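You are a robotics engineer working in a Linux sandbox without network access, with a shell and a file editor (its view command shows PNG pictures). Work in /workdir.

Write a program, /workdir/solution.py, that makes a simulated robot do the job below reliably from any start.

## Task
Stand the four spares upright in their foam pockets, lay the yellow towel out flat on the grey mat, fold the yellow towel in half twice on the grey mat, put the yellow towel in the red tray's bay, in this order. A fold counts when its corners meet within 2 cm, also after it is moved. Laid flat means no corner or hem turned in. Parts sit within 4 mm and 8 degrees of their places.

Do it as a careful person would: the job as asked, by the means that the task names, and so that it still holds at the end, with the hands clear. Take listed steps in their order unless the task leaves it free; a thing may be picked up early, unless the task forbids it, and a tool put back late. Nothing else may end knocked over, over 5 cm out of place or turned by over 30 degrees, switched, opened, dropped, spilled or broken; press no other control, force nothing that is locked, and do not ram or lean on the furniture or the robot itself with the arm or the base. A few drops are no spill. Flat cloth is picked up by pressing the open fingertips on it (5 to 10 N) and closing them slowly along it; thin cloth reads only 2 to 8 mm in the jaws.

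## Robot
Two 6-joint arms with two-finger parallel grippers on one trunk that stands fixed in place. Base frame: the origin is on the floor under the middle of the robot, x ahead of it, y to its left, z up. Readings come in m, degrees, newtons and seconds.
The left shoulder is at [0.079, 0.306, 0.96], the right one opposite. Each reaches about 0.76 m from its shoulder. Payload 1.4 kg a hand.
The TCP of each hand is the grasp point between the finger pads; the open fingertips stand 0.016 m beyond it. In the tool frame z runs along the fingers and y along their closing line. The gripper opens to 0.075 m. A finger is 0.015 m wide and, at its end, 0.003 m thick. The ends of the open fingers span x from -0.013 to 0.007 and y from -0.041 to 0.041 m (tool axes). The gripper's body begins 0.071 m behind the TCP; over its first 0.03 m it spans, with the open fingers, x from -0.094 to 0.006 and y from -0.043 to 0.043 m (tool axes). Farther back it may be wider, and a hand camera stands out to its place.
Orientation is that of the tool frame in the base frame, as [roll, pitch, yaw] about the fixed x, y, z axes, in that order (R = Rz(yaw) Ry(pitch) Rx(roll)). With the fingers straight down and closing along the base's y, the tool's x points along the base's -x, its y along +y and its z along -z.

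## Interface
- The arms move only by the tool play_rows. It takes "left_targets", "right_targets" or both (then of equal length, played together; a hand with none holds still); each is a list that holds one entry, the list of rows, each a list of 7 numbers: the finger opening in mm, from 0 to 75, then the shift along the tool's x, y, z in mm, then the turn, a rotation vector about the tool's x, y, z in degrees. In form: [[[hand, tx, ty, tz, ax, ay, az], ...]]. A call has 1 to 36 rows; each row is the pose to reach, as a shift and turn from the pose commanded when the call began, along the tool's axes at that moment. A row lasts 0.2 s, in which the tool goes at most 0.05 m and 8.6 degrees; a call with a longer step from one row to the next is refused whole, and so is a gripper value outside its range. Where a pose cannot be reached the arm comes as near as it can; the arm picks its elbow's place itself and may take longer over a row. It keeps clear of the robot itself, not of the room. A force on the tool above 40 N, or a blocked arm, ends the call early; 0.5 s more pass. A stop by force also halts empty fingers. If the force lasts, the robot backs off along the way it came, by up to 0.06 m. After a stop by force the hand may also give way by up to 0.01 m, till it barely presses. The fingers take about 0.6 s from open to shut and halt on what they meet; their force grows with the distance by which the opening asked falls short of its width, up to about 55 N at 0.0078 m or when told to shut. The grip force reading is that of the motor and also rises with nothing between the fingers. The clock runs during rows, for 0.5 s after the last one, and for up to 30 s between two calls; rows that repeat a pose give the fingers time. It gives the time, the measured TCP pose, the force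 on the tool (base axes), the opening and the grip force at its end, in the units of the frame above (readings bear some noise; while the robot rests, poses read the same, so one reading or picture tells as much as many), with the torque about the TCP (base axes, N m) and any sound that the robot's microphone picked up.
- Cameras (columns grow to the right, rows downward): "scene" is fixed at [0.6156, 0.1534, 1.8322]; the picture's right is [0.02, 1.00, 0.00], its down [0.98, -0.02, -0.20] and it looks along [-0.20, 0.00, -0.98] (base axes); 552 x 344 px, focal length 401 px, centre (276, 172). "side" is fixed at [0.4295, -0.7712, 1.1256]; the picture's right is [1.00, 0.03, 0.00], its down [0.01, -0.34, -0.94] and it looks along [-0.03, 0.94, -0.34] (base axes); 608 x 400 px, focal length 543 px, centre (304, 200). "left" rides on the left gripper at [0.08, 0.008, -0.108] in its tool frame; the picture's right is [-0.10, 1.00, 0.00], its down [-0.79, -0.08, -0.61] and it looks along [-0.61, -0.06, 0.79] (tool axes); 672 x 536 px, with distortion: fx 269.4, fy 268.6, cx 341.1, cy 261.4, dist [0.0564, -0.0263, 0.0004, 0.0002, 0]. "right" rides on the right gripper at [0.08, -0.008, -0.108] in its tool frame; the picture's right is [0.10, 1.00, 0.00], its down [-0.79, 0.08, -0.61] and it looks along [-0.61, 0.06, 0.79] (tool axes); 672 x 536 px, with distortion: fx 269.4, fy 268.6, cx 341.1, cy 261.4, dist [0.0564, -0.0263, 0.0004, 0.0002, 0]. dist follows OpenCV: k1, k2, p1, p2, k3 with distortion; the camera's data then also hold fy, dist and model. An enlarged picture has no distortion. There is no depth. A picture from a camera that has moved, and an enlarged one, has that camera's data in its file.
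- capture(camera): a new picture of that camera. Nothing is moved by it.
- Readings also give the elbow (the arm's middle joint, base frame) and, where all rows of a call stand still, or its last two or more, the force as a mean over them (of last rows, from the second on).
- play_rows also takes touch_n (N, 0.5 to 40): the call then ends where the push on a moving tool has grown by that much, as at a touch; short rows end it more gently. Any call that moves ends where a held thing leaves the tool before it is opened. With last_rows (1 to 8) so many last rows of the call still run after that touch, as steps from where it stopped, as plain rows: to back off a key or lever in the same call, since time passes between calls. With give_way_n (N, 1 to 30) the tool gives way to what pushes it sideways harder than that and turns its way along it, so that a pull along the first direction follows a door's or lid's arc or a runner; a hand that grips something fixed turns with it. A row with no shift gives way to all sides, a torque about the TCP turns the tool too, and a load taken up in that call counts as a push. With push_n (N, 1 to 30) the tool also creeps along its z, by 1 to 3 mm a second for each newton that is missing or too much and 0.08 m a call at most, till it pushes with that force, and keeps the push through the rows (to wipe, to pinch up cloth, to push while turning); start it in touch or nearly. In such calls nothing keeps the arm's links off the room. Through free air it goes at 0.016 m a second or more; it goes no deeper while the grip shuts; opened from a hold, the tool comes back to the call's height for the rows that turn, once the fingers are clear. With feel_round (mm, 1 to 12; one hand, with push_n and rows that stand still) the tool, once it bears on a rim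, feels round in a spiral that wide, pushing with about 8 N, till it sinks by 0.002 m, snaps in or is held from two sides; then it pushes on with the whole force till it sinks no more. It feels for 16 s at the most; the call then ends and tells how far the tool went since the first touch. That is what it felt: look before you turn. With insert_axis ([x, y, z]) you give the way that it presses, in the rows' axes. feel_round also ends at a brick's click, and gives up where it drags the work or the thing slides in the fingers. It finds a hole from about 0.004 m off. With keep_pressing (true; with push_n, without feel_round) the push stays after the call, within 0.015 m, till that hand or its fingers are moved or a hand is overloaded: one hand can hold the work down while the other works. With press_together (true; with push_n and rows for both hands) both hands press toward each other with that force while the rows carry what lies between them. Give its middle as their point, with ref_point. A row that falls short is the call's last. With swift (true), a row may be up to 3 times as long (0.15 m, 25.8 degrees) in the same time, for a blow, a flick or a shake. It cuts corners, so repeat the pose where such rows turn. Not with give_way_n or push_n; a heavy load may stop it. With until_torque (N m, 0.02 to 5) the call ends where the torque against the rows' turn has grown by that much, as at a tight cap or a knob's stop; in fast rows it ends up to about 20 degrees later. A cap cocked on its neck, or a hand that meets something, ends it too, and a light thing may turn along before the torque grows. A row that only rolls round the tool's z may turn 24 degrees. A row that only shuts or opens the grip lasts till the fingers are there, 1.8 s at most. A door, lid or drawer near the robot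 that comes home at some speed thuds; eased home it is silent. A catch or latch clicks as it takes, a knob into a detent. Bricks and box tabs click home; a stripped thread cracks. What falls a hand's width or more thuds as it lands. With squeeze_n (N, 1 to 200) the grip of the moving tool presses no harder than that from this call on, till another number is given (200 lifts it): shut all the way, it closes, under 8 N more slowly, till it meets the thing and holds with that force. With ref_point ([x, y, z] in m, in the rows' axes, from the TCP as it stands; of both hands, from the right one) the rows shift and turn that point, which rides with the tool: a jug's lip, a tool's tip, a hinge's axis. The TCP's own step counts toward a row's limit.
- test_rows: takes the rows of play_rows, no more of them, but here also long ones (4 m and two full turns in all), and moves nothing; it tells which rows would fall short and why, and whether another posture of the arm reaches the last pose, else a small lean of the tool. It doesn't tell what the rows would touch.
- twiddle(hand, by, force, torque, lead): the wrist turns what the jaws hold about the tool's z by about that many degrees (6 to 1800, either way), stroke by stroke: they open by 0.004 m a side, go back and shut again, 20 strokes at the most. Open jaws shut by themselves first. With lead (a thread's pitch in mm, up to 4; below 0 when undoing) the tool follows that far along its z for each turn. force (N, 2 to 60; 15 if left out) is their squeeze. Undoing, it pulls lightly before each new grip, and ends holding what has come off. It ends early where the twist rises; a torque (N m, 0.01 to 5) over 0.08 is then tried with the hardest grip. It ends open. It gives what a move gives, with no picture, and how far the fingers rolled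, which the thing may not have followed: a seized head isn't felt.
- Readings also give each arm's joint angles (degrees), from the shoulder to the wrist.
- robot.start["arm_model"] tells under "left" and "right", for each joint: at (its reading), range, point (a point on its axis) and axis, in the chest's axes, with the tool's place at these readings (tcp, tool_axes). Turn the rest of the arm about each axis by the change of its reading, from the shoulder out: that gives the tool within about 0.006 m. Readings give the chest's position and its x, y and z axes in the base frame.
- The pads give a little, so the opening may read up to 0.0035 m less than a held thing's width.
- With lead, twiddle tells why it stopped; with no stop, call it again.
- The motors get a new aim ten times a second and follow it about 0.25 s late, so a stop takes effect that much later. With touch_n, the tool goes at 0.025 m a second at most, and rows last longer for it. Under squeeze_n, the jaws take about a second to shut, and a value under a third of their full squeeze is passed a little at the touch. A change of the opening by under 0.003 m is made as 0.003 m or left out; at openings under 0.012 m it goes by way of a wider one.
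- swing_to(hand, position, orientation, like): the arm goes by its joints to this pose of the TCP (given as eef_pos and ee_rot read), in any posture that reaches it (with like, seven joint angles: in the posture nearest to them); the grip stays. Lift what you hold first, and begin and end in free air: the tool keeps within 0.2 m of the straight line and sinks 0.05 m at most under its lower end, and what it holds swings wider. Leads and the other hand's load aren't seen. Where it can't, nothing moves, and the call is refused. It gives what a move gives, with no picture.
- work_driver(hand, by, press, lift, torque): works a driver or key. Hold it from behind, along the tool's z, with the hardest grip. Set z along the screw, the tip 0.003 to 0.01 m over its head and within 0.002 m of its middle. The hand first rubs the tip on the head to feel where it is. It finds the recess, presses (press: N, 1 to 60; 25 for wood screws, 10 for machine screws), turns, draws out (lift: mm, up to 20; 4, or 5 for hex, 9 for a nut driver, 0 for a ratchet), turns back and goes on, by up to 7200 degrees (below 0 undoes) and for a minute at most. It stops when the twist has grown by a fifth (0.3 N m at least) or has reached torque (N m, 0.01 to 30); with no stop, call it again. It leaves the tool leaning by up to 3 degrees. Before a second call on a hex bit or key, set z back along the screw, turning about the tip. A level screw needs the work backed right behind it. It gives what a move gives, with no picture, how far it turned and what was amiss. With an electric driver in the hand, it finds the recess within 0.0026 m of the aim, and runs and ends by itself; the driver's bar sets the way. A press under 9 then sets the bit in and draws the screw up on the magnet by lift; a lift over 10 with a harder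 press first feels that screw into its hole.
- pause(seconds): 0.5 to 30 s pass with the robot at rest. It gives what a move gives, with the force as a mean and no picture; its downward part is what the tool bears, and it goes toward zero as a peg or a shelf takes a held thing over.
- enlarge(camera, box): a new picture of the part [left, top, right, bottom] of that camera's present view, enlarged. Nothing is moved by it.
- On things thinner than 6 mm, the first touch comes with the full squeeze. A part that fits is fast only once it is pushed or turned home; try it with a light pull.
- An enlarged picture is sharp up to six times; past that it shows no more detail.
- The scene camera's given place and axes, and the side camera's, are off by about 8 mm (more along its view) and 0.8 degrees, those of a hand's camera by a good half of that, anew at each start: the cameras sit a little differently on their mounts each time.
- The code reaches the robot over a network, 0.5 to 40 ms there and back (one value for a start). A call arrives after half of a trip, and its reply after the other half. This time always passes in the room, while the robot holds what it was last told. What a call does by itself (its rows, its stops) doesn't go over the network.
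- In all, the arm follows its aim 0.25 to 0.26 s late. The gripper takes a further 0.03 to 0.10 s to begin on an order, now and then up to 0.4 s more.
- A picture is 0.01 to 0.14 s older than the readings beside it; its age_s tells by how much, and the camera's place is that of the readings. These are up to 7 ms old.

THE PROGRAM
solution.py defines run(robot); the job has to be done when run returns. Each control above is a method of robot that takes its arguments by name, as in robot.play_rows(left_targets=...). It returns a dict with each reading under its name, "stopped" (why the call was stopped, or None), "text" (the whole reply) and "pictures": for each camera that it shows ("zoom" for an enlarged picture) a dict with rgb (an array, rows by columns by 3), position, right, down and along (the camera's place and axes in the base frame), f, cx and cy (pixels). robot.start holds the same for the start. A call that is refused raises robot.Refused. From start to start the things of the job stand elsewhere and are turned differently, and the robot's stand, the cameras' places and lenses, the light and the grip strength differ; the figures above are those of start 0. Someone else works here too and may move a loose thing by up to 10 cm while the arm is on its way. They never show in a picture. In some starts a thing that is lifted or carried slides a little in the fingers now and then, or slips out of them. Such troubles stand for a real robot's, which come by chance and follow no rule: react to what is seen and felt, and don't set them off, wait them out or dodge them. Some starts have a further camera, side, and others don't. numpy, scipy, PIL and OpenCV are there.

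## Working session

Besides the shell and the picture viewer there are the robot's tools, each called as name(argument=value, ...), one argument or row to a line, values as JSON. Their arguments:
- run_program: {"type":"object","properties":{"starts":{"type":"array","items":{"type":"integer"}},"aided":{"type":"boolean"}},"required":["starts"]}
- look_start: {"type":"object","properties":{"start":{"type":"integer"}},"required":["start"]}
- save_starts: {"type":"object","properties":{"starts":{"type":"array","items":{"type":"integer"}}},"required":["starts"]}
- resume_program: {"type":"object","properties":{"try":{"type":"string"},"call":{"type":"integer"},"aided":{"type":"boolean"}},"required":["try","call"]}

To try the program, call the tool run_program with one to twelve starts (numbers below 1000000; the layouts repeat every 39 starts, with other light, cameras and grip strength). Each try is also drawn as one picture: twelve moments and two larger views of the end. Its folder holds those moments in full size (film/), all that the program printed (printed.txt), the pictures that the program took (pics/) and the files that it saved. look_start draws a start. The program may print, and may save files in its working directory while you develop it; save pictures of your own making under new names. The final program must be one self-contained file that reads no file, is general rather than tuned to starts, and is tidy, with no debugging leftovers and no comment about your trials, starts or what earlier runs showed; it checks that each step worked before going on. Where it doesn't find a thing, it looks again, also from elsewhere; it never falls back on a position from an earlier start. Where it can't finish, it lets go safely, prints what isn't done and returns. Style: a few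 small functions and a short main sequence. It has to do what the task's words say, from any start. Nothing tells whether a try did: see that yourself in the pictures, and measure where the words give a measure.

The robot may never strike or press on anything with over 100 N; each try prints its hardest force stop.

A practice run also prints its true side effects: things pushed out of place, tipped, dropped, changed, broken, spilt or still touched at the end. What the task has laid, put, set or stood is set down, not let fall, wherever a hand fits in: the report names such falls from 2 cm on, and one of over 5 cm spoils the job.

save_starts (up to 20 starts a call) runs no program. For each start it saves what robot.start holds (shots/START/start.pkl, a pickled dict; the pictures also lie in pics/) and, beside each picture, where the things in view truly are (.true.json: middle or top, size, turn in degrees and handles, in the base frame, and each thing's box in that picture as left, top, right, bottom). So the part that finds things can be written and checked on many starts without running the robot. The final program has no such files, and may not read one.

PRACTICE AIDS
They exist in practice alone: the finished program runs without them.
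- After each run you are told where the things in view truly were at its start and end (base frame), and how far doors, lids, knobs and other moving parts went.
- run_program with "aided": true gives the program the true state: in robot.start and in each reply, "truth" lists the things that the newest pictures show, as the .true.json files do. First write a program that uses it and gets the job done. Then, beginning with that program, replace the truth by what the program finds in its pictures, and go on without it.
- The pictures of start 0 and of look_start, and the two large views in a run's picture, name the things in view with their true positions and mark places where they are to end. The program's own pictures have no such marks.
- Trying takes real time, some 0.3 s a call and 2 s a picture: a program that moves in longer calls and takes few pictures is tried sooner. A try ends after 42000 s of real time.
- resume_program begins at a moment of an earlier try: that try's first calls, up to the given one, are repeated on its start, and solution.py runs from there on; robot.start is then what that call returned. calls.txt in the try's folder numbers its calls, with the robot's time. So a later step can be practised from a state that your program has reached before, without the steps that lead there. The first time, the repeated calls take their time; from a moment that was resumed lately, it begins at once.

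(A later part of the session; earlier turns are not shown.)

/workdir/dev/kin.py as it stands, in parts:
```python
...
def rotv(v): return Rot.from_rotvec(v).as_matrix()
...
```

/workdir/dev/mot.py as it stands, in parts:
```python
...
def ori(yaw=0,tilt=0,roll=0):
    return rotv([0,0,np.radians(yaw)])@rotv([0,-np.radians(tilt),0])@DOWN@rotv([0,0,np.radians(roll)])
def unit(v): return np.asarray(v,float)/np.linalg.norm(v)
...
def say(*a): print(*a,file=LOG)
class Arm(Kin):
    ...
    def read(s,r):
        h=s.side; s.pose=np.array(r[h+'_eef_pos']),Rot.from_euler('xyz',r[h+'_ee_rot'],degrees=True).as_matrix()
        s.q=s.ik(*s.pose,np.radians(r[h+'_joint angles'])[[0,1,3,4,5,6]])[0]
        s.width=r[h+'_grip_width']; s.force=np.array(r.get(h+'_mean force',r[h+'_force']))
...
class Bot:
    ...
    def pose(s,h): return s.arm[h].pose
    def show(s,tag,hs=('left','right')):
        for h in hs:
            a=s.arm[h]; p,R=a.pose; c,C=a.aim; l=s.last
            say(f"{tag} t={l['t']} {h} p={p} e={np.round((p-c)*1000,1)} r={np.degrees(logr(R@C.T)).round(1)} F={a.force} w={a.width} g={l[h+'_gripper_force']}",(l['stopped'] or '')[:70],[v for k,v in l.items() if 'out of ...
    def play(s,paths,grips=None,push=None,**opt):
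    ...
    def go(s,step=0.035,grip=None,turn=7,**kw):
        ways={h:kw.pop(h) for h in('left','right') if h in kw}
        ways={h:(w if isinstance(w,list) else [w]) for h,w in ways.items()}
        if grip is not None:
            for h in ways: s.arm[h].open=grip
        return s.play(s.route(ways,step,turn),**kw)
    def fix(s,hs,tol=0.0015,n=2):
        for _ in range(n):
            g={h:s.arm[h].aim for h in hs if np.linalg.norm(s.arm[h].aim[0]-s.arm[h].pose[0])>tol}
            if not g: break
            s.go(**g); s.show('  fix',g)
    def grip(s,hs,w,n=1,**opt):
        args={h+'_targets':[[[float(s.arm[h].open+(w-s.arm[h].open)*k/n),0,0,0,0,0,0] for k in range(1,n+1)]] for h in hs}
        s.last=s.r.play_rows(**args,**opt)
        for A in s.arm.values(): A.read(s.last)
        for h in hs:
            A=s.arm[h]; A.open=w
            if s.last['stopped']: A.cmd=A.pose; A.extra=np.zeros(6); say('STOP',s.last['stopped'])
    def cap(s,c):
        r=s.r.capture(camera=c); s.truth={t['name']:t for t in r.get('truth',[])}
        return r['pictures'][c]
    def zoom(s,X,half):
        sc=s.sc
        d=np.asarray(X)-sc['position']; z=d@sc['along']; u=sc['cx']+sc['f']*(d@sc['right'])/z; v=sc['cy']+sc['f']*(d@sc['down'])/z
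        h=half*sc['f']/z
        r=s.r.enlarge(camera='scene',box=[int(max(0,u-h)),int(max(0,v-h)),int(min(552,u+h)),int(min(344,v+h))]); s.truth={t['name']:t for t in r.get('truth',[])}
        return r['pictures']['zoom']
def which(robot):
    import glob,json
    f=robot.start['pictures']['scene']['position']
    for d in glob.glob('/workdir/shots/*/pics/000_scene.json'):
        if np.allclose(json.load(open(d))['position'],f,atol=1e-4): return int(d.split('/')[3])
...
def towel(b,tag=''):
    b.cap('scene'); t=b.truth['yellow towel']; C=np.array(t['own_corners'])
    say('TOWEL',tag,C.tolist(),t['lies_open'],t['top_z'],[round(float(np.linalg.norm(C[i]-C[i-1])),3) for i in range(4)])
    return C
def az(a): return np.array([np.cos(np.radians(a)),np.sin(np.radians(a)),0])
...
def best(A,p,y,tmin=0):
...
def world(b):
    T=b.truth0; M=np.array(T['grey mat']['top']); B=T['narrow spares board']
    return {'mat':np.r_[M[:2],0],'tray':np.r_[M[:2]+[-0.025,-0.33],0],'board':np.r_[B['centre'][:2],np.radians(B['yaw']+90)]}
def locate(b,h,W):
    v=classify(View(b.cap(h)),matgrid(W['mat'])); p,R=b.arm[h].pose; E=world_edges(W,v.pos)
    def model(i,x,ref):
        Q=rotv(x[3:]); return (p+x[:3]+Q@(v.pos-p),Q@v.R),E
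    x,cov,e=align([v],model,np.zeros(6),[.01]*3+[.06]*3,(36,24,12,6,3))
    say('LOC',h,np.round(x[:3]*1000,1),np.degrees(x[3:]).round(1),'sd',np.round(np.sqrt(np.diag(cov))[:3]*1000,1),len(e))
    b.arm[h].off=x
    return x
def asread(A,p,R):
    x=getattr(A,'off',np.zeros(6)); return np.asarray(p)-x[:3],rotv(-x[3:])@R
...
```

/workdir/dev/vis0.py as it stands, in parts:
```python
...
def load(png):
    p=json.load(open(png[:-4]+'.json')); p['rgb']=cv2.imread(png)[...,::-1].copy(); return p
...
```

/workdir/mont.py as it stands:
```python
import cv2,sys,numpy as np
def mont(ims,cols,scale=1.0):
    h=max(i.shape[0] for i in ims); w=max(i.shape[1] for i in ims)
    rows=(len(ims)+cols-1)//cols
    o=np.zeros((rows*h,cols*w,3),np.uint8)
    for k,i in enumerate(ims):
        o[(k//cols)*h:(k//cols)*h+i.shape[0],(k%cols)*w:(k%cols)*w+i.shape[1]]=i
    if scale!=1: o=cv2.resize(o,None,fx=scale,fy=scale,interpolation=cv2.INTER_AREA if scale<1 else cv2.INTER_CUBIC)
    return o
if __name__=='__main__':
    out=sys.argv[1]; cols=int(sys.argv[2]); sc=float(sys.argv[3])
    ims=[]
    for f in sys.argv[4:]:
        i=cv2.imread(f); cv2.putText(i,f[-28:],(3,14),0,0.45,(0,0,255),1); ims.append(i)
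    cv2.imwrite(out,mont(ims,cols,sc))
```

run_program(
  starts=[9,12,19,14,5,6,11,16,24,1,3,4],
  aided=true,
)

```text
start 9: the program ran to its end; ended at 20 s after 18 calls; force stops 0; side effects: co towel is still touched; picture: runs/009_start9/film.png
truly, at the start (base frame, m): small solder reel middle [0.246, 0.474, 0.761], turned 13.0 degrees; flux jar middle [0.343, 0.463, 0.761], turned 143.0 degrees; crimp box middle [0.494, 0.369, 0.76], turned 7.0 degrees; white run capacitor middle [0.373, 0.39, 0.772], turned -50.0 degrees; yellow towel middle [0.326, 0.121, 0.758], its own corners [[0.342, 0.208, 0.738], [0.399, 0.115, 0.739], [0.362, -0.029, 0.738], [0.378, 0.184, 0.765]], 26% lying open; grey mat top [0.39, 0.135, 0.735], turned -90.0 degrees; red tray's bay top [0.407, -0.195, 0.739], turned -90.0 degrees; narrow spares board middle [0.339, 0.429, 0.739], turned -89.0 degrees; red call-out tray middle [0.365, -0.195, 0.75], turned -90.0 degrees
truly, at the end (base frame, m): small solder reel middle [0.246, 0.474, 0.761], turned 13.0 degrees; flux jar middle [0.343, 0.463, 0.761], turned 143.0 degrees; crimp box middle [0.494, 0.369, 0.76], turned 7.0 degrees; white run capacitor middle [0.373, 0.39, 0.772], turned -50.0 degrees; yellow towel middle [0.328, 0.115, 0.757], its own corners [[0.342, 0.208, 0.738], [0.399, 0.115, 0.739], [0.368, 0.009, 0.741], [0.39, 0.163, 0.76]], 25% lying open; grey mat top [0.39, 0.135, 0.735], turned -90.0 degrees; red tray's bay top [0.407, -0.195, 0.739], turned -90.0 degrees; narrow spares board middle [0.339, 0.429, 0.739], turned -89.0 degrees; red call-out tray middle [0.365, -0.195, 0.75], turned -90.0 degrees; blue t-shirt middle [0.526, 0.617, 0.781], its own corners (two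 of the hem, then the upper outer ends) [[0.569, 0.715, 0.737], [0.55, 0.683, 0.736], [0.486, 0.714, 0.766], [0.5, 0.713, 0.739]], the middle of its top edge [0.505, 0.558, 0.814], 12% lying open

start 12: the program ran to its end; ended at 13 s after 18 calls; force stops 0; side effects: co towel is still touched; picture: runs/009_start12/film.png
truly, at the start (base frame, m): small solder reel middle [0.329, 0.34, 0.757], turned 164.0 degrees; flux jar middle [0.217, 0.479, 0.761], turned 115.0 degrees; crimp box middle [0.342, 0.489, 0.758], turned 3.0 degrees; white run capacitor middle [0.292, 0.424, 0.772], turned -178.0 degrees; yellow towel middle [0.326, 0.121, 0.758], its own corners [[0.342, 0.208, 0.738], [0.399, 0.115, 0.739], [0.362, -0.029, 0.738], [0.378, 0.184, 0.765]], 26% lying open; grey mat top [0.39, 0.135, 0.735], turned -90.0 degrees; red tray's bay top [0.407, -0.195, 0.739], turned -90.0 degrees; narrow spares board middle [0.363, 0.417, 0.739], turned -91.0 degrees; red call-out tray middle [0.365, -0.195, 0.75], turned -90.0 degrees; blue t-shirt middle [0.526, 0.617, 0.781], its own corners (two of the hem, then the upper outer ends) [[0.569, 0.715, 0.737], [0.55, 0.683, 0.736], [0.486, 0.714, 0.766], [0.5, 0.713, 0.739]], the middle of its top edge [0.505, 0.558, 0.814], 12% lying open
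truly, at the end (base frame, m): small solder reel middle [0.329, 0.34, 0.757], turned 164.0 degrees; flux jar middle [0.217, 0.479, 0.761], turned 115.0 degrees; crimp box middle [0.342, 0.489, 0.758], turned 3.0 degrees; white run capacitor middle [0.292, 0.424, 0.772], turned -178.0 degrees; yellow towel middle [0.328, 0.118, 0.758], its own corners [[0.342, 0.208, 0.738], [0.399, 0.115, 0.738], [0.367, 0.009, 0.741], [0.381, 0.177, 0.766]], 25% lying open; grey mat top [0.39, 0.135, 0.735], turned -90.0 degrees; red tray's bay top [0.407, -0.195, 0.739], turned -90.0 degrees; narrow spares board middle [0.363, 0.417, 0.739], turned -91.0 degrees; red call-out tray middle [0.365, -0.195, 0.75], turned -90.0 degrees; blue t-shirt middle [0.526, 0.617, 0.781], its own corners (two of the hem, then the upper outer ends) [[0.569, 0.715, 0.737], [0.55, 0.683, 0.736], [0.486, 0.714, 0.766], [0.5, 0.713, 0.739]], the middle of its top edge [0.505, 0.558, 0.814], 12% lying open

start 19: the program ran to its end; ended at 20 s after 18 calls; force stops 0; side effects: co towel is still touched; picture: runs/009_start19/film.png
truly, at the start (base frame, m): small solder reel middle [0.441, 0.374, 0.761], turned -160.0 degrees; flux jar middle [0.205, 0.498, 0.757], turned 9.0 degrees; crimp box middle [0.275, 0.359, 0.76], turned 126.0 degrees; white run capacitor middle [0.436, 0.461, 0.772], turned -180.0 degrees; yellow towel middle [0.326, 0.121, 0.758], its own corners [[0.342, 0.208, 0.738], [0.399, 0.115, 0.739], [0.362, -0.029, 0.738], [0.378, 0.184, 0.765]], 26% lying open; grey mat top [0.39, 0.135, 0.735], turned -90.0 degrees; red tray's bay top [0.407, -0.195, 0.739], turned -90.0 degrees; narrow spares board middle [0.344, 0.423, 0.739], turned -88.0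 degrees; red call-out tray middle [0.365, -0.195, 0.75], turned -90.0 degrees; blue t-shirt middle [0.526, 0.617, 0.781], its own corners (two of the hem, then the upper outer ends) [[0.569, 0.715, 0.737], [0.55, 0.683, 0.736], [0.486, 0.714, 0.766], [0.5, 0.713, 0.739]], the middle of its top edge [0.505, 0.558, 0.814], 12% lying open
truly, at the end (base frame, m): small solder reel middle [0.441, 0.374, 0.761], turned -160.0 degrees; flux jar middle [0.205, 0.498, 0.757], turned 9.0 degrees; crimp box middle [0.275, 0.359, 0.76], turned 126.0 degrees; white run capacitor middle [0.436, 0.461, 0.772], turned -180.0 degrees; yellow towel middle [0.327, 0.115, 0.759], its own corners [[0.342, 0.208, 0.738], [0.399, 0.115, 0.739], [0.359, 0.016, 0.757], [0.389, 0.162, 0.759]], 25% lying open; grey mat top [0.39, 0.135, 0.735], turned -90.0 degrees; red tray's bay top [0.407, -0.195, 0.739], turned -90.0 degrees; narrow spares board middle [0.344, 0.423, 0.739], turned -88.0 degrees; red call-out tray middle [0.365, -0.195, 0.75], turned -90.0 degrees; blue t-shirt middle [0.526, 0.617, 0.781], its own corners (two of the hem, then the upper outer ends) [[0.569, 0.715, 0.737], [0.55, 0.683, 0.736], [0.486, 0.714, 0.766], [0.5, 0.713, 0.739]], the middle of its top edge [0.505, 0.558, 0.814], 12% lying open

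start 14: the program ran to its end; ended at 19 s after 18 calls; force stops 0; side effects: co towel is still touched; picture: runs/009_start14/film.png
truly, at the start (base frame, m): small solder reel middle [0.343, 0.455, 0.761], turned 37.0 degrees; flux jar middle [0.229, 0.564, 0.761], turned 179.0 degrees; crimp box middle [0.297, 0.59, 0.758], turned -174.0 degrees; white run capacitor middle [0.459, 0.476, 0.772], turned -3.0 degrees; yellow towel middle [0.326, 0.221, 0.758], its own corners [[0.342, 0.308, 0.738], [0.399, 0.215, 0.739], [0.362, 0.071, 0.738], [0.378, 0.284, 0.765]], 26% lying open; grey mat top [0.39, 0.235, 0.735], turned -90.0 degrees; red tray's bay top [0.407, -0.095, 0.739], turned -90.0 degrees; red call-out tray middle [0.365, -0.095, 0.75], turned -90.0 degrees; narrow spares board middle [0.369, 0.518, 0.739], turned -88.0 degrees
truly, at the end (base frame, m): small solder reel middle [0.343, 0.455, 0.761], turned 37.0 degrees; flux jar middle [0.229, 0.564, 0.761], turned 179.0 degrees; crimp box middle [0.297, 0.59, 0.758], turned -174.0 degrees; white run capacitor middle [0.459, 0.476, 0.772], turned -3.0 degrees; yellow towel middle [0.326, 0.219, 0.758], its own corners [[0.342, 0.308, 0.738], [0.399, 0.215, 0.739], [0.356, 0.1, 0.742], [0.378, 0.283, 0.766]], 25% lying open; grey mat top [0.39, 0.235, 0.735], turned -90.0 degrees; red tray's bay top [0.407, -0.095, 0.739], turned -90.0 degrees; red call-out tray middle [0.365, -0.095, 0.75], turned -90.0 degrees; narrow spares board middle [0.369, 0.518, 0.739], turned -88.0 degrees; blue t-shirt middle [0.526, 0.717, 0.781], its own corners (two of the hem, then the upper outer ends) [[0.569, 0.815, 0.737], [0.55, 0.783, 0.736], [0.486, 0.814, 0.766], [0.5, 0.813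, 0.739]], the middle of its top edge [0.505, 0.658, 0.814], 12% lying open

start 5: the program ran to its end; ended at 20 s after 18 calls; force stops 0; side effects: co towel is still touched; picture: runs/009_start5/film.png
truly, at the start (base frame, m): small solder reel middle [0.292, 0.507, 0.761], turned -57.0 degrees; flux jar middle [0.33, 0.438, 0.761], turned -159.0 degrees; crimp box middle [0.475, 0.397, 0.76], turned -56.0 degrees; white run capacitor middle [0.261, 0.363, 0.75], turned 2.0 degrees; yellow towel middle [0.376, 0.171, 0.758], its own corners [[0.392, 0.258, 0.738], [0.449, 0.165, 0.739], [0.412, 0.021, 0.738], [0.428, 0.234, 0.765]], 26% lying open; grey mat top [0.44, 0.185, 0.735], turned -90.0 degrees; red tray's bay top [0.457, -0.145, 0.739], turned -90.0 degrees; narrow spares board middle [0.391, 0.461, 0.739], turned -91.0 degrees; red call-out tray middle [0.415, -0.145, 0.75], turned -90.0 degrees; blue t-shirt middle [0.576, 0.667, 0.781], its own corners (two of the hem, then the upper outer ends) [[0.619, 0.765, 0.737], [0.6, 0.733, 0.736], [0.536, 0.764, 0.766], [0.55, 0.763, 0.739]], the middle of its top edge [0.555, 0.608, 0.814], 12% lying open
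truly, at the end (base frame, m): small solder reel middle [0.292, 0.507, 0.761], turned -57.0 degrees; flux jar middle [0.33, 0.438, 0.761], turned -159.0 degrees; crimp box middle [0.475, 0.397, 0.76], turned -56.0 degrees; white run capacitor middle [0.261, 0.363, 0.75], turned 2.0 degrees; yellow towel middle [0.378, 0.164, 0.757], its own corners [[0.392, 0.258, 0.738], [0.449, 0.165, 0.739], [0.428, 0.047, 0.758], [0.437, 0.22, 0.763]], 26% lying open; grey mat top [0.44, 0.185, 0.735], turned -90.0 degrees; red tray's bay top [0.457, -0.145, 0.739], turned -90.0 degrees; red call-out tray middle [0.415, -0.145, 0.75], turned -90.0 degrees; narrow spares board middle [0.391, 0.461, 0.739], turned -91.0 degrees; blue t-shirt middle [0.576, 0.667, 0.781], its own corners (two of the hem, then the upper outer ends) [[0.619, 0.765, 0.737], [0.6, 0.733, 0.736], [0.536, 0.764, 0.766], [0.55, 0.763, 0.739]], the middle of its top edge [0.555, 0.608, 0.814], 12% lying open

start 6: the program ran to its end; ended at 16 s after 18 calls; force stops 0; side effects: co towel is still touched; picture: runs/009_start6/film.png
truly, at the start (base frame, m): small solder reel middle [0.376, 0.415, 0.761], turned -134.0 degrees; flux jar middle [0.261, 0.469, 0.761], turned 152.0 degrees; crimp box middle [0.39, 0.512, 0.76], turned 140.0 degrees; white run capacitor middle [0.541, 0.468, 0.772], turned 127.0 degrees; yellow towel middle [0.376, 0.171, 0.758], its own corners [[0.392, 0.258, 0.738], [0.449, 0.165, 0.739], [0.412, 0.021, 0.738], [0.428, 0.234, 0.765]], 26% lying open; grey mat top [0.44, 0.185, 0.735], turned -90.0 degrees; red tray's bay top [0.457, -0.145, 0.739], turned -90.0 degrees; red call-out tray middle [0.415, -0.145, 0.75], turned -90.0 degrees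; narrow spares board middle [0.397, 0.476, 0.739], turned -85.0 degrees
truly, at the end (base frame, m): small solder reel middle [0.376, 0.415, 0.761], turned -134.0 degrees; flux jar middle [0.261, 0.469, 0.761], turned 152.0 degrees; crimp box middle [0.39, 0.512, 0.76], turned 140.0 degrees; white run capacitor middle [0.541, 0.468, 0.772], turned 127.0 degrees; yellow towel middle [0.376, 0.169, 0.757], its own corners [[0.392, 0.258, 0.738], [0.449, 0.165, 0.739], [0.41, 0.045, 0.748], [0.428, 0.234, 0.765]], 25% lying open; grey mat top [0.44, 0.185, 0.735], turned -90.0 degrees; red tray's bay top [0.457, -0.145, 0.739], turned -90.0 degrees; red call-out tray middle [0.415, -0.145, 0.75], turned -90.0 degrees; narrow spares board middle [0.397, 0.476, 0.739], turned -85.0 degrees; blue t-shirt middle [0.576, 0.667, 0.781], its own corners (two of the hem, then the upper outer ends) [[0.619, 0.765, 0.737], [0.6, 0.733, 0.736], [0.536, 0.764, 0.766], [0.55, 0.763, 0.739]], the middle of its top edge [0.555, 0.608, 0.814], 12% lying open

start 11: the program ran to its end; ended at 23 s after 18 calls; force stops 0; side effects: co towel is still touched; picture: runs/009_start11/film.png
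truly, at the start (base frame, m): small solder reel middle [0.244, 0.499, 0.758], turned -39.0 degrees; flux jar middle [0.539, 0.407, 0.757], turned -98.0 degrees; crimp box middle [0.295, 0.425, 0.76], turned -58.0 degrees; white run capacitor middle [0.477, 0.458, 0.772], turned -93.0 degrees; yellow towel middle [0.376, 0.171, 0.758], its own corners [[0.392, 0.258, 0.738], [0.449, 0.165, 0.739], [0.412, 0.021, 0.738], [0.428, 0.234, 0.765]], 26% lying open; grey mat top [0.44, 0.185, 0.735], turned -90.0 degrees; red tray's bay top [0.457, -0.145, 0.739], turned -90.0 degrees; red call-out tray middle [0.415, -0.145, 0.75], turned -90.0 degrees; narrow spares board middle [0.414, 0.483, 0.739], turned -89.0 degrees; blue t-shirt middle [0.576, 0.667, 0.781], its own corners (two of the hem, then the upper outer ends) [[0.619, 0.765, 0.737], [0.6, 0.733, 0.736], [0.536, 0.764, 0.766], [0.55, 0.763, 0.739]], the middle of its top edge [0.555, 0.608, 0.814], 12% lying open
truly, at the end (base frame, m): small solder reel middle [0.244, 0.499, 0.758], turned -39.0 degrees; flux jar middle [0.539, 0.407, 0.757], turned -98.0 degrees; crimp box middle [0.295, 0.425, 0.76], turned -58.0 degrees; white run capacitor middle [0.477, 0.458, 0.772], turned -93.0 degrees; yellow towel middle [0.377, 0.168, 0.758], its own corners [[0.392, 0.258, 0.738], [0.449, 0.165, 0.738], [0.412, 0.051, 0.769], [0.43, 0.229, 0.765]], 26% lying open; grey mat top [0.44, 0.185, 0.735], turned -90.0 degrees; red tray's bay top [0.457, -0.145, 0.739], turned -90.0 degrees; red call-out tray middle [0.415, -0.145, 0.75], turned -90.0 degrees; narrow spares board middle [0.414, 0.483, 0.739], turned -89.0 degrees; blue t-shirt middle [0.576, 0.667, 0.781], its own corners (two of the hem, then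 the upper outer ends) [[0.619, 0.765, 0.737], [0.6, 0.733, 0.736], [0.536, 0.764, 0.766], [0.55, 0.763, 0.739]], the middle of its top edge [0.555, 0.608, 0.814], 12% lying open

start 16: the program ran to its end; ended at 28 s after 18 calls; force stops 0; side effects: co towel is still touched; picture: runs/009_start16/film.png
truly, at the start (base frame, m): small solder reel middle [0.497, 0.517, 0.761], turned -17.0 degrees; flux jar middle [0.349, 0.554, 0.757], turned 129.0 degrees; crimp box middle [0.318, 0.459, 0.76], turned -91.0 degrees; white run capacitor middle [0.551, 0.46, 0.772], turned -41.0 degrees; yellow towel middle [0.376, 0.171, 0.758], its own corners [[0.392, 0.258, 0.738], [0.449, 0.165, 0.739], [0.412, 0.021, 0.738], [0.428, 0.234, 0.765]], 26% lying open; grey mat top [0.44, 0.185, 0.735], turned -90.0 degrees; red tray's bay top [0.457, -0.145, 0.739], turned -90.0 degrees; red call-out tray middle [0.415, -0.145, 0.75], turned -90.0 degrees; narrow spares board middle [0.394, 0.477, 0.739], turned -88.0 degrees
truly, at the end (base frame, m): small solder reel middle [0.497, 0.517, 0.761], turned -17.0 degrees; flux jar middle [0.349, 0.554, 0.757], turned 129.0 degrees; crimp box middle [0.318, 0.459, 0.76], turned -91.0 degrees; white run capacitor middle [0.551, 0.46, 0.772], turned -41.0 degrees; yellow towel middle [0.375, 0.169, 0.759], its own corners [[0.392, 0.258, 0.738], [0.449, 0.165, 0.739], [0.401, 0.051, 0.773], [0.43, 0.23, 0.766]], 25% lying open; grey mat top [0.44, 0.185, 0.735], turned -90.0 degrees; red tray's bay top [0.457, -0.145, 0.739], turned -90.0 degrees; red call-out tray middle [0.415, -0.145, 0.75], turned -90.0 degrees; narrow spares board middle [0.394, 0.477, 0.739], turned -88.0 degrees; blue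 t-shirt middle [0.576, 0.667, 0.781], its own corners (two of the hem, then the upper outer ends) [[0.619, 0.765, 0.737], [0.6, 0.733, 0.736], [0.536, 0.764, 0.766], [0.55, 0.763, 0.739]], the middle of its top edge [0.555, 0.608, 0.814], 12% lying open

start 24: the program ran to its end; ended at 18 s after 19 calls; force stops 0; side effects: co towel is still touched; picture: runs/009_start24/film.png
truly, at the start (base frame, m): small solder reel middle [0.271, 0.422, 0.761], turned 153.0 degrees; flux jar middle [0.346, 0.389, 0.758], turned 77.0 degrees; crimp box middle [0.415, 0.527, 0.76], turned 88.0 degrees; white run capacitor middle [0.563, 0.422, 0.772], turned -100.0 degrees; yellow towel middle [0.376, 0.171, 0.758], its own corners [[0.392, 0.258, 0.738], [0.449, 0.165, 0.739], [0.412, 0.021, 0.738], [0.428, 0.234, 0.765]], 26% lying open; grey mat top [0.44, 0.185, 0.735], turned -90.0 degrees; red tray's bay top [0.457, -0.145, 0.739], turned -90.0 degrees; red call-out tray middle [0.415, -0.145, 0.75], turned -90.0 degrees; narrow spares board middle [0.404, 0.466, 0.739], turned -90.0 degrees
truly, at the end (base frame, m): small solder reel middle [0.271, 0.422, 0.761], turned 153.0 degrees; flux jar middle [0.346, 0.389, 0.758], turned 77.0 degrees; crimp box middle [0.415, 0.527, 0.76], turned 88.0 degrees; white run capacitor middle [0.563, 0.422, 0.772], turned -100.0 degrees; yellow towel middle [0.376, 0.169, 0.759], its own corners [[0.392, 0.258, 0.738], [0.449, 0.165, 0.739], [0.404, 0.035, 0.768], [0.428, 0.234, 0.765]], 25% lying open; grey mat top [0.44, 0.185, 0.735], turned -90.0 degrees; red tray's bay top [0.457, -0.145, 0.739], turned -90.0 degrees; red call-out tray middle [0.415, -0.145, 0.75], turned -90.0 degrees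; narrow spares board middle [0.404, 0.466, 0.739], turned -90.0 degrees; blue t-shirt middle [0.576, 0.667, 0.781], its own corners (two of the hem, then the upper outer ends) [[0.619, 0.765, 0.737], [0.6, 0.733, 0.736], [0.536, 0.764, 0.766], [0.55, 0.763, 0.739]], the middle of its top edge [0.555, 0.608, 0.814], 12% lying open

start 1: the program ran to its end; ended at 13 s after 18 calls; force stops 0; side effects: co towel is still touched; picture: runs/009_start1/film.png
truly, at the start (base frame, m): small solder reel middle [0.298, 0.396, 0.761], turned -142.0 degrees; flux jar middle [0.591, 0.357, 0.757], turned -177.0 degrees; crimp box middle [0.485, 0.395, 0.76], turned -100.0 degrees; white run capacitor middle [0.586, 0.46, 0.772], turned -178.0 degrees; yellow towel middle [0.426, 0.121, 0.758], its own corners [[0.442, 0.208, 0.738], [0.499, 0.115, 0.739], [0.462, -0.029, 0.738], [0.478, 0.184, 0.765]], 26% lying open; grey mat top [0.49, 0.135, 0.735], turned -90.0 degrees; red tray's bay top [0.507, -0.195, 0.739], turned -90.0 degrees; red call-out tray middle [0.465, -0.195, 0.75], turned -90.0 degrees; narrow spares board middle [0.445, 0.432, 0.739], turned -88.0 degrees
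truly, at the end (base frame, m): small solder reel middle [0.298, 0.396, 0.761], turned -142.0 degrees; flux jar middle [0.591, 0.357, 0.757], turned -177.0 degrees; crimp box middle [0.485, 0.395, 0.76], turned -100.0 degrees; white run capacitor middle [0.586, 0.46, 0.772], turned -178.0 degrees; yellow towel middle [0.428, 0.117, 0.758], its own corners [[0.442, 0.208, 0.738], [0.499, 0.115, 0.739], [0.464, -0.011, 0.758], [0.478, 0.183, 0.766]], 26% lying open; grey mat top [0.49, 0.135, 0.735], turned -90.0 degrees; red tray's bay top [0.507, -0.195, 0.739], turned -90.0 degrees; red call-out tray middle [0.465, -0.195, 0.75], turned -90.0 degrees; narrow spares board middle [0.445, 0.432, 0.739], turned -88.0 degrees; blue t-shirt middle [0.626, 0.617, 0.781], its own corners (two of the hem, then the upper outer ends) [[0.669, 0.715, 0.737], [0.65, 0.683, 0.736], [0.586, 0.714, 0.766], [0.6, 0.713, 0.739]], the middle of its top edge [0.605, 0.558, 0.814], 12% lying open

start 3: the program ran to its end; ended at 24 s after 18 calls; force stops 0; side effects: co towel is still touched; picture: runs/009_start3/film.png
truly, at the start (base frame, m): small solder reel middle [0.539, 0.468, 0.761], turned -106.0 degrees; flux jar middle [0.553, 0.398, 0.761], turned -51.0 degrees; crimp box middle [0.297, 0.384, 0.76], turned 148.0 degrees; white run capacitor middle [0.492, 0.336, 0.75], turned 5.0 degrees; yellow towel middle [0.426, 0.121, 0.758], its own corners [[0.442, 0.208, 0.738], [0.499, 0.115, 0.739], [0.462, -0.029, 0.738], [0.478, 0.184, 0.765]], 26% lying open; grey mat top [0.49, 0.135, 0.735], turned -90.0 degrees; red tray's bay top [0.507, -0.195, 0.739], turned -90.0 degrees; red call-out tray middle [0.465, -0.195, 0.75], turned -90.0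 degrees; narrow spares board middle [0.441, 0.432, 0.739], turned -89.0 degrees
truly, at the end (base frame, m): small solder reel middle [0.539, 0.468, 0.761], turned -106.0 degrees; flux jar middle [0.553, 0.398, 0.761], turned -51.0 degrees; crimp box middle [0.297, 0.384, 0.76], turned 148.0 degrees; white run capacitor middle [0.492, 0.336, 0.75], turned 5.0 degrees; yellow towel middle [0.427, 0.114, 0.757], its own corners [[0.442, 0.208, 0.738], [0.499, 0.115, 0.739], [0.467, 0.004, 0.738], [0.49, 0.156, 0.761]], 26% lying open; grey mat top [0.49, 0.135, 0.735], turned -90.0 degrees; red tray's bay top [0.507, -0.195, 0.739], turned -90.0 degrees; red call-out tray middle [0.465, -0.195, 0.75], turned -90.0 degrees; narrow spares board middle [0.441, 0.432, 0.739], turned -89.0 degrees

start 4: the program ran to its end; ended at 18 s after 18 calls; force stops 0; side effects: co towel is still touched; picture: runs/009_start4/film.png
truly, at the start (base frame, m): small solder reel middle [0.53, 0.345, 0.758], turned -34.0 degrees; flux jar middle [0.271, 0.464, 0.757], turned 104.0 degrees; crimp box middle [0.321, 0.373, 0.76], turned -99.0 degrees; white run capacitor middle [0.334, 0.48, 0.772], turned -112.0 degrees; yellow towel middle [0.426, 0.121, 0.758], its own corners [[0.442, 0.208, 0.738], [0.499, 0.115, 0.739], [0.462, -0.029, 0.738], [0.478, 0.184, 0.765]], 26% lying open; grey mat top [0.49, 0.135, 0.735], turned -90.0 degrees; red tray's bay top [0.507, -0.195, 0.739], turned -90.0 degrees; narrow spares board middle [0.445, 0.42, 0.739], turned -90.0 degrees; red call-out tray middle [0.465, -0.195, 0.75], turned -90.0 degrees
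truly, at the end (base frame, m): small solder reel middle [0.53, 0.345, 0.758], turned -34.0 degrees; flux jar middle [0.271, 0.464, 0.757], turned 104.0 degrees; crimp box middle [0.321, 0.373, 0.76], turned -99.0 degrees; white run capacitor middle [0.334, 0.48, 0.772], turned -112.0 degrees; yellow towel middle [0.426, 0.121, 0.758], its own corners [[0.442, 0.208, 0.738], [0.499, 0.115, 0.739], [0.452, -0.005, 0.773], [0.478, 0.184, 0.765]], 25% lying open; grey mat top [0.49, 0.135, 0.735], turned -90.0 degrees; red tray's bay top [0.507, -0.195, 0.739], turned -90.0 degrees; red call-out tray middle [0.465, -0.195, 0.75], turned -90.0 degrees; narrow spares board middle [0.445, 0.42, 0.739], turned -90.0 degrees
```

```bash
cd /workdir; grep -h RESULT runs/009_*/log.txt; cut -c1-170 runs/009_start9/log.txt; cut -c1-170 runs/009_start24/log.txt
```

```text
RESULT 1 (0.0, 70, 8, 12, 'push', 3) True 0.0038
RESULT 11 (0.02, 60, 6, 12, 'pos', 3) True 0.0046
RESULT 12 (0.034, 52, 8, 12, 'push', 0) True 0.0053
RESULT 14 (0.02, 60, 8, 12, 'push', 0) True 0.0052
RESULT 16 (0.034, 52, 6, 30, 'pos', 0) True 0.0037
RESULT 19 (0.043, 70, 6, 12, 'pos', 0) True 0.007
RESULT 24 (0.012, 40, 6, 12, 'pos', 10) True 0.0025
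RESULT 3 (0.043, 70, 10, 30, 'push', 0) True 0.0063
RESULT 4 (0.02, 60, 3, 12, 'pos', 20) True 0.0027
RESULT 5 (0.02, 60, 8, 12, 'push', 3) True 0.0066
RESULT 6 (0.012, 40, 8, 12, 'push', 4) True 0.0027
RESULT 9 (0.043, 70, 8, 12, 'push', 0) True 0.0064
best right [0.348 0.014 0.738] tilt 0 roll 39
over t=3.2 right p=[0.3484 0.0118 0.7966] e=[ 0.7 -2.2 -1.4] r=[ 0.  -0.3  1.5] F=[-1.8 -2.6 -0.3] w=0.0701 g=0.1  
LOC right [ 6.4 -4.1  5.7] [-1.2 -0.3 -0.1] sd [1.7 0.9 1.9] 71
  fix t=5.0 right p=[0.3379 0.0141 0.7618] e=[-3.4 -4.   0.5] r=[-0.8  0.9 -0. ] F=[-1.1 -3.1  3.7] w=0.0698 g=0.1  
LOC right [ 3.7 -2.7  3.4] [-1.5  0.4 -1.2] sd [4.2 2.8 4.7] 67
down t=6.0 right p=[0.3405 0.0126 0.7597] e=[-3.5 -4.1  9.1] r=[-0.8  1.3  0.2] F=[0.1 0.4 7.7] w=0.0698 g=0.1  
press t=7.3 right p=[0.3406 0.0127 0.7593] e=[-3.4 -4.   8.7] r=[-0.7  1.2  0.5] F=[ 0.18 -0.76  7.75] w=0.0698 g=0.0  
LOC right [ 3.9 -1.6  3.7] [-1.4  0.3 -0.9] sd [3.9 2.7 4.7] 67
torque [0.19, 0.04, -0.01]
part t=10.4 right p=[0.344  0.0214 0.7578] e=[0.  4.7 7.2] r=[1.7 0.8 0.5] F=[-0.36 -0.31  8.9 ] w=0.047 g=0.1  
part t=12.6 right p=[0.3449 0.0264 0.7581] e=[0.9 9.7 7.5] r=[3.1 0.5 0.4] F=[-0.86 -0.09 10.09] w=0.0218 g=1.5  
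shut t=18.7 right p=[0.3451 0.0257 0.7577] e=[1.1 9.  7.1] r=[2.9 0.5 0.3] F=[-0.53 -0.25  9.98] w=0.0083 g=26.1  
resync [-0.2  1.9  1.3 -0.4  2.9 -0.1]
lift t=19.7 right p=[0.347  0.0247 0.7782] e=[  1.9  -1.  -14.5] r=[-1.1 -1.   0.3] F=[-0.2  0.3 -2.3] w=0.0064 g=16.9  
resync [ 0.  -2.8 -1.3  2.7 -0.9  0.5]
RESULT 9 (0.043, 70, 8, 12, 'push', 0) True 0.0064
TOWEL  [[0.342, 0.208, 0.738], [0.399, 0.115, 0.739], [0.368, 0.009, 0.741], [0.39, 0.163, 0.76]] 0.25 0.798 [0.069, 0.109, 0.11, 0.157]
best right [0.401 0.033 0.738] tilt 0 roll 36
over t=3.4 right p=[0.402  0.0278 0.7987] e=[ 1.  -2.4 -0.5] r=[-0.3 -1.   0.9] F=[-3.9 -1.9 -0.5] w=0.04 g=0.0  
LOC right [ 1.2 -6.4  1.7] [-1.   0.1 -0.6] sd [1.5 0.3 0.9] 106
  fix t=5.2 right p=[0.3971 0.0343 0.759 ] e=[-2.7 -2.4 -7.5] r=[-0.4  0.7 -0.1] F=[ 4.7  2.5 -1.8] w=0.04 g=0.1  
LOC right [ 1.1 -8.4 -0.9] [-1.2  0.9 -2. ] sd [3.5 0.2 1.3] 70
down t=6.0 right p=[0.4001 0.0383 0.7573] e=[ 0.2 -0.3  1.1] r=[ 0.   0.1 -0.4] F=[-1.7 -0.4  1.1] w=0.04 g=0.0  
press t=6.9 right p=[0.4019 0.0394 0.7555] e=[ 2.   0.8 -0.7] r=[-0.1 -0.5 -0. ] F=[-2.  -1.2  7.4] w=0.04 g=0.0  
LOC right [ 1.8 -8.   1.1] [-0.8  0.8 -1.9] sd [2.3 0.2 0.9] 81
torque [-0.11, 0.05, -0.05]
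part t=8.3 right p=[0.4019 0.0352 0.7537] e=[ 2.  -3.4 -2.5] r=[-1.3 -0.8  0.4] F=[-2.89 -3.52  7.25] w=0.025 g=0.5  
STOP stopped in row 4 (right hand): the held thing left the tool; the commanded pose is now the measured one
part t=10.4 right p=[0.4019 0.0326 0.755 ] e=[ 2.  -6.  -1.2] r=[-1.8 -0.6  0.4] F=[-1.3  -3.02  8.  ] w=0.0125 g=6.6 stopped in row 4 (right hand): the held thing left t
STOP stopped in row 2 (right hand): the held thing left the tool; the commanded pose is now the measured one
shut t=11.4 right p=[0.4008 0.0337 0.7569] e=[ 0.9 -4.9  0.7] r=[-1.2 -0.1  0.4] F=[-0.18 -0.86  3.08] w=0.0075 g=0.4 stopped in row 2 (right hand): the held thing left t
shut2 t=17.0 right p=[0.401  0.0364 0.7597] e=[ 1.1 -2.2  3.5] r=[-0.6  0.   0.3] F=[1.16 0.49 2.5 ] w=0.0025 g=19.0  
lift t=17.9 right p=[0.4041 0.0365 0.7913] e=[ 3.1  0.1 -3.4] r=[-0.1 -0.1 -0.1] F=[ 0.3  0.3 -1. ] w=0.0025 g=18.7  
resync [-0.1 -2.2  0.1  0.7 -0.7  0.6]
RESULT 24 (0.012, 40, 6, 12, 'pos', 10) True 0.0025
TOWEL  [[0.392, 0.258, 0.738], [0.449, 0.165, 0.739], [0.404, 0.035, 0.768], [0.428, 0.234, 0.765]] 0.25 0.806 [0.051, 0.109, 0.141, 0.2]
```

```bash
cd /workdir; python - <<'E'
import cv2,glob
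from mont import mont
ims=[]
for k in [9,19,16,14,6,11,24,4]:
    fs=sorted(glob.glob(f'runs/009_start{k}/pics/*_right.png'))[-5:]
    for f in fs:
        i=cv2.imread(f)[110:330,220:480].copy(); cv2.putText(i,str(k),(3,14),0,0.5,(0,0,255),1); ims.append(i)
cv2.imwrite('v/a.png',mont(ims,5,0.9))
E
```

```text
(no output)
```

View /workdir/v/a.png

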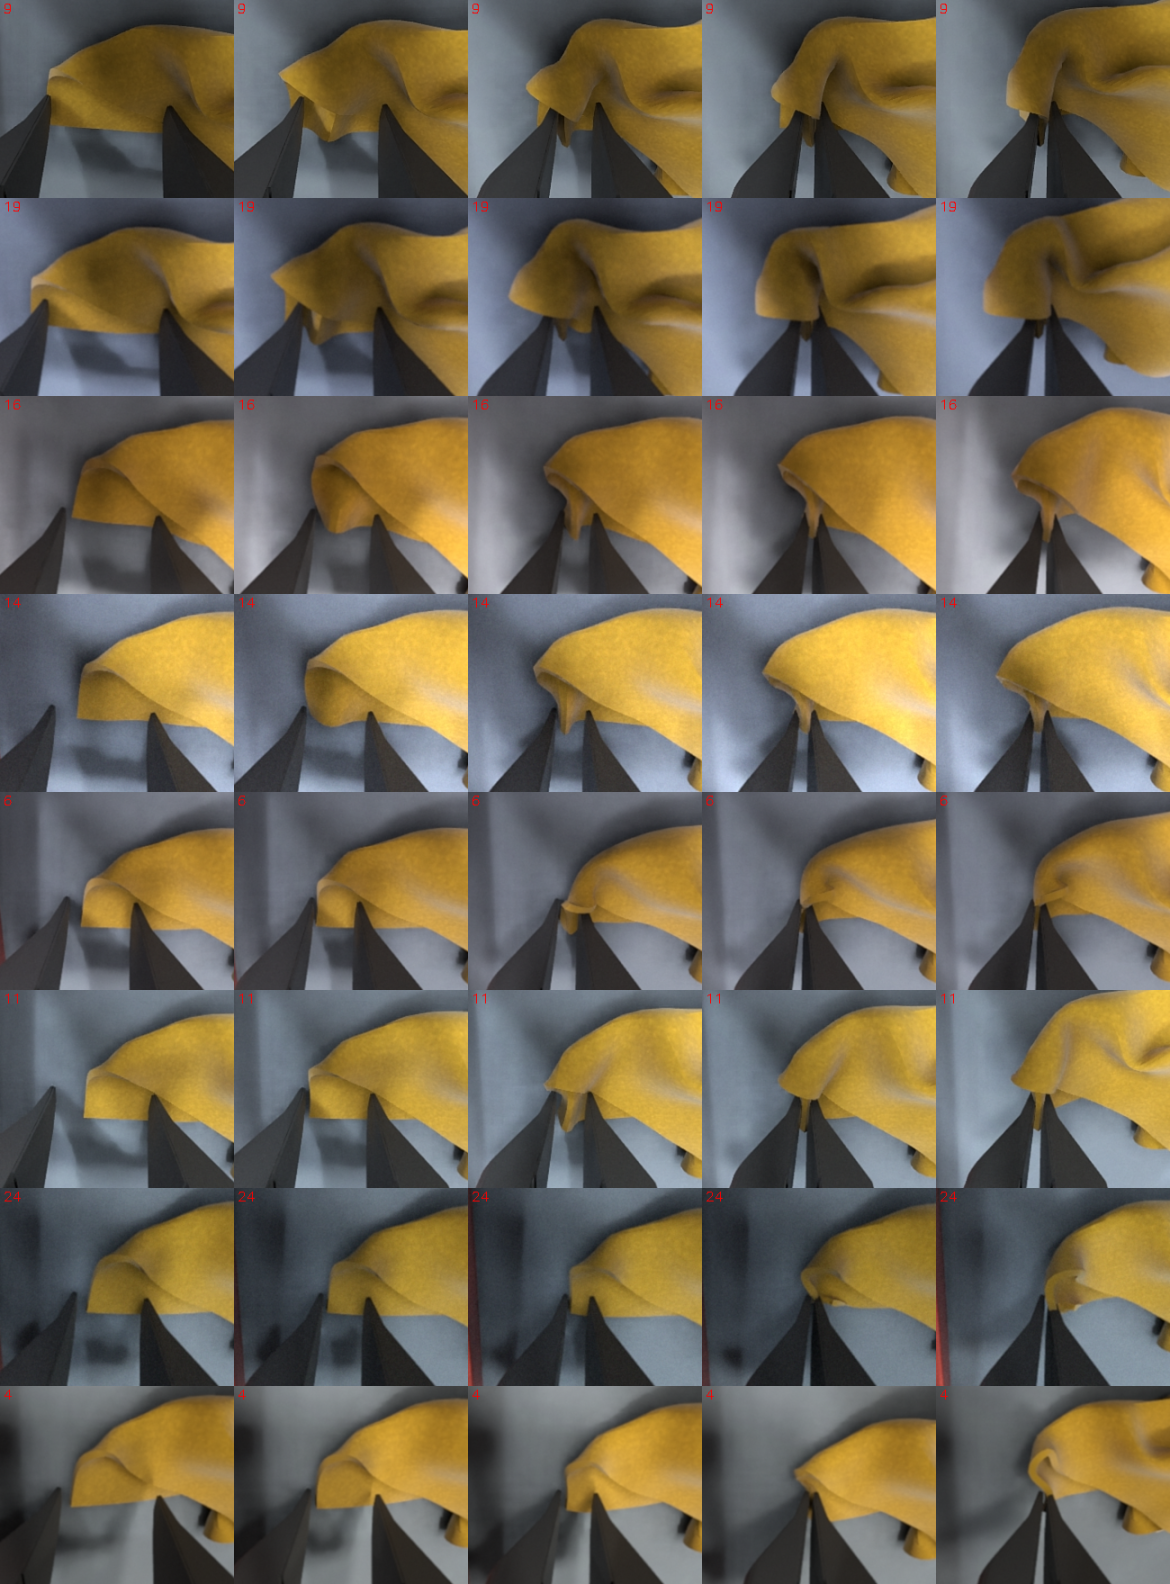

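```bash
cd /workdir; for k in 1 11 12 14 16 19 24 3 4 5 6 9; do echo "== $k $(grep -c STOP runs/009_start$k/log.txt)"; grep -E '^(part|shut|lift)' runs/009_start$k/log.txt | sed -E 's/ p=.*F=/ F=/' | cut -c1-75 | awk '{printf "%s %s %s %s | ",$1,$2,$(NF-1),$NF}'; echo; done; tail -8 runs/009_start24/calls.txt | cut -c1-330; python - <<'E'
import pickle
s=pickle.load(open('shots/9/start.pkl','rb')); print(s.keys())
E
```

```text
== 1 0
part t=9.1 w=0.0465 g=0.0 | part t=10.4 w=0.0213 g=0.2 | shut t=12.1 w=0.0038 g=50.9 | lift t=13.1 w=0.0038 g=51.1 | 
== 11 0
part t=13.6 w=0.0403 g=0.5 | part t=15.7 w=0.019 g=1.1 | shut t=22.1 w=0.0048 g=15.1 | lift t=23.2 w=0.0046 g=14.9 | 
== 12 0
part t=9.3 w=0.0333 g=0.7 | part t=10.9 w=0.016 g=1.4 | shut t=12.4 w=0.0054 g=37.4 | lift t=13.3 w=0.0053 g=36.2 | 
== 14 0
part t=9.3 w=0.0385 g=0.0 | part t=11.4 w=0.0181 g=0.0 | shut t=18.2 w=0.0067 g=15.0 | lift t=19.2 w=0.0052 g=7.8 | 
== 16 0
part t=15.3 w=0.034 g=0.0 | part t=23.7 w=0.0163 g=0.6 | shut t=26.9 w=0.0037 g=56.9 | lift t=27.9 w=0.0037 g=56.8 | 
== 19 0
part t=9.3 w=0.0458 g=2.0 | part t=12.2 w=0.0236 g=0.4 | shut t=18.8 w=0.0072 g=23.0 | lift t=20.1 w=0.007 g=21.6 | 
== 24 2
part t=8.3 w=0.025 g=0.5 | part t=10.4 4 (ri | shut t=11.4 2 (ri | shut2 t=17.0 w=0.0025 g=19.0 | lift t=17.9 w=0.0025 g=18.7 | 
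== 3 0
part t=12.7 w=0.047 g=0.1 | part t=15.3 w=0.0226 g=2.6 | shut t=22.9 w=0.0078 g=25.4 | lift t=23.8 w=0.0063 g=18.2 | 
== 4 0
part t=8.8 w=0.0402 g=0.0 | part t=10.4 w=0.0202 g=0.1 | shut t=17.1 w=0.0027 g=55.1 | lift t=18.0 w=0.0027 g=54.9 | 
== 5 0
part t=9.8 w=0.0388 g=0.0 | part t=12.0 w=0.0182 g=0.2 | shut t=18.8 w=0.007 g=15.2 | lift t=19.8 w=0.0066 g=12.1 | 
== 6 1
part t=9.5 w=0.0264 g=2.4 | part t=11.4 4 (right | shut t=15.0 w=0.0027 g=54.2 | lift t=16.0 w=0.0027 g=53.5 | 
== 9 0
part t=10.4 w=0.047 g=0.1 | part t=12.6 w=0.0218 g=1.5 | shut t=18.7 w=0.0083 g=26.1 | lift t=19.7 w=0.0064 g=16.9 | 
12 10.4 s play_rows
13 10.4 s capture
14 11.4 s play_rows
15 17.0 s play_rows
16 17.0 s capture
17 17.9 s play_rows
18 17.9 s capture
19 18.0 s capture
dict_keys(['stopped', 'text', 't', 'left_eef_pos', 'left_ee_rot', 'left_force', 'left_wrist_torque', 'left_grip_width', 'left_gripper_force', 'left_joint angles', 'left_elbow', 'right_eef_pos', 'right_ee_rot', 'right_force', 'right_wrist_torque', 'right_grip_width', 'right_gripper_force', 'right_joint angles', 'right_elbow', 'chest position', 'chest axes', 'pictures', 'arm_model'])
```

```bash
cd /workdir; cat >> dev/mot.py <<'E'
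def shut(b,hs,step=4.5):
    w=max(b.arm[h].open for h in hs); n=max(1,int((w-14)/step))
    for h in hs:
        pass
    args={h+'_targets':[[[float(x),0,0,0,0,0,0] for x in list(np.linspace(b.arm[h].open,14,n+1)[1:])+[0]]] for h in hs}
    for i in range(3):
        b.last=b.r.play_rows(**args)
        for A in b.arm.values(): A.read(b.last)
        for h in hs: b.arm[h].open=0
        if not b.last['stopped']: break
        say('STOP',b.last['stopped'],[b.arm[h].width for h in hs])
        for h in hs:
            if h in b.last['stopped']: b.arm[h].cmd=b.arm[h].pose; b.arm[h].extra=np.zeros(6)
        args={h+'_targets':[[[0,0,0,0,0,0,0]]] for h in hs}
def pinch3(b,W,goals,force=6,lean=4,tmin=0):
    # goals: h -> (centre xyz of fingertips, inward direction, opening, press?)
    hs=list(goals); T={}
    for h,(p,d,w,pr) in goals.items():
        d=unit(d); R=best(b.arm[h],p,d,tmin)
        if pr: R=rotv(np.cross(d,UP)*np.radians(lean))@R
        T[h]=(np.asarray(p)-R[:,2]*0.016,R); b.arm[h].open=w
    at=lambda dz:{h:asread(b.arm[h],p+[0,0,dz],R) for h,(p,R) in T.items()}
    b.go(**at(0.06)); b.show('over',hs)
    for h in hs: locate(b,h,W)
    b.go(**at(0.018),step=0.015); b.fix(hs,0.003,1)
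    g=at(0.001)
    b.go(**g,step=0.007); b.show('down',hs)
    P={h:np.array([[0,0,-force/2],[0,0,-force]])*goals[h][3] for h in hs}
    b.play({h:[b.arm[h].aim]*2 for h in hs},push=P); b.show('press',hs)
    for h in hs: b.cap(h)
    shut(b,hs); b.show('shut',hs)
    b.go(**{h:(b.arm[h].pose[0]+[0,0,0.04],None) for h in hs},step=0.015); b.show('lift',hs); [b.cap(h) for h in hs]
    return all(b.arm[h].width>0.0008 for h in hs)
def tip(b,h,p,R): return asread(b.arm[h],np.asarray(p)-R[:,2]*0.016,R)
def park(b): b.go(left=([0.2,0.45,0.93],ori(20,10)),right=([0.25,-0.25,0.93],ori(10,10)),step=0.045)
def look(b,W,tag):
    C=towel(b,tag); b.zoom(np.r_[W['mat'][:2],0.735],0.24); return C
E
cat > solution.py <<'E'
import sys; sys.path.insert(0,'/workdir/dev')
from mot import *
def run(robot):
    b=Bot(robot); b.truth0=T=dict(b.truth); k=which(robot); W=world(b)
    L,Rr=b.arm['left'],b.arm['right']
    C=np.array(T['yellow towel']['own_corners']); M=np.array(T['grey mat']['top'])
    b.go(left=([0.25,0.42,0.92],ori(0,10)),right=([0.30,-0.1,0.90],ori(30,5)))
    if not pinch3(b,W,{'right':(np.r_[C[2,:2]+[-0.012,0.012],0.736],az(97),46,1)}): return
    def release(hs):
        b.grip(hs,40,2); b.go(**{h:(b.arm[h].aim[0]+[0,0,0.08],None) for h in hs}); park(b); return look(b,W,'laid')
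    if k in (9,5):
        C=towel(b)
        pinch3(b,W,{'left':(np.r_[C[3,:2]+[-0.004,-0.010],0.750],az(70),25,0)})
        y=M[1]-0.02; x=M[0]-0.2
        b.go(left=([x+0.1,y+0.11,1.06],ori(-10,35)),right=([x+0.1,y-0.11,1.06],ori(15,35))); b.show('up'); b.cap('side'); towel(b); b.cap('left');b.cap('right')
        for s in (0.12,0.13,0.14):
            b.go(left=([x+0.1,y+s,1.06],None),right=([x+0.1,y-s,1.06],None)); b.show('up'); C=towel(b)
            if np.linalg.norm(Rr.force-L.force)>9: break
        s-=0.008
        if k==9:
            b.go(left=[([x+0.36,y+s,1.03],ori(-15,45)),([x+0.02,y+s,0.80],ori(-5,5)),([x+0.0,y+s,0.76],ori(-5,0))],right=[([x+0.36,y-s,1.03],ori(25,45)),([x+0.02,y-s,0.80],ori(5,5)),([x+0.0,y-s,0.76],ori(5,0))])
        else:
            b.go(left=[([x+0.02,y+s,1.0],ori(-10,25)),([x+0.30,y+s,0.79],ori(-10,15)),([x+0.33,y+s,0.76],ori(-10,15))],right=[([x+0.02,y-s,1.0],ori(15,25)),([x+0.30,y-s,0.79],ori(15,22)),([x+0.33,y-s,0.76],ori(15,25))])
        b.show('down'); b.cap('side'); look(b,W,'held'); b.cap('left'); b.cap('right')
        release(['left','right'])
    else:
        b.go(right=[(Rr.aim[0]+[-0.03,0.08,0.2],ori(30,20)),([M[0]-0.05,M[1]-0.05,1.15],ori(45,50))]); b.show('up'); b.cap('side'); towel(b,'hang')
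        for yaw,p in((-75,[M[0]-0.12,M[1]+0.2,0.95]),(-110,[M[0]-0.0,M[1]+0.2,0.95])):
            b.go(left=(p,ori(yaw,70))); b.cap('left')
        b.go(left=([0.2,0.45,0.93],ori(20,10)))
        if k==12: b.go(right=[([M[0]-0.03,M[1]+0.12,1.1],ori(50,55)),([M[0]-0.05,M[1]-0.15,0.80],ori(25,5)),([M[0]-0.05,M[1]-0.17,0.76],ori(20,0))])
        else: b.go(right=[([M[0]+0.12,M[1]+0.08,1.08],ori(45,60)),([M[0]-0.14,M[1]-0.15,0.80],ori(15,5)),([M[0]-0.16,M[1]-0.17,0.76],ori(5,0))])
        release(['right'])
E
```

```text
(no output)
```

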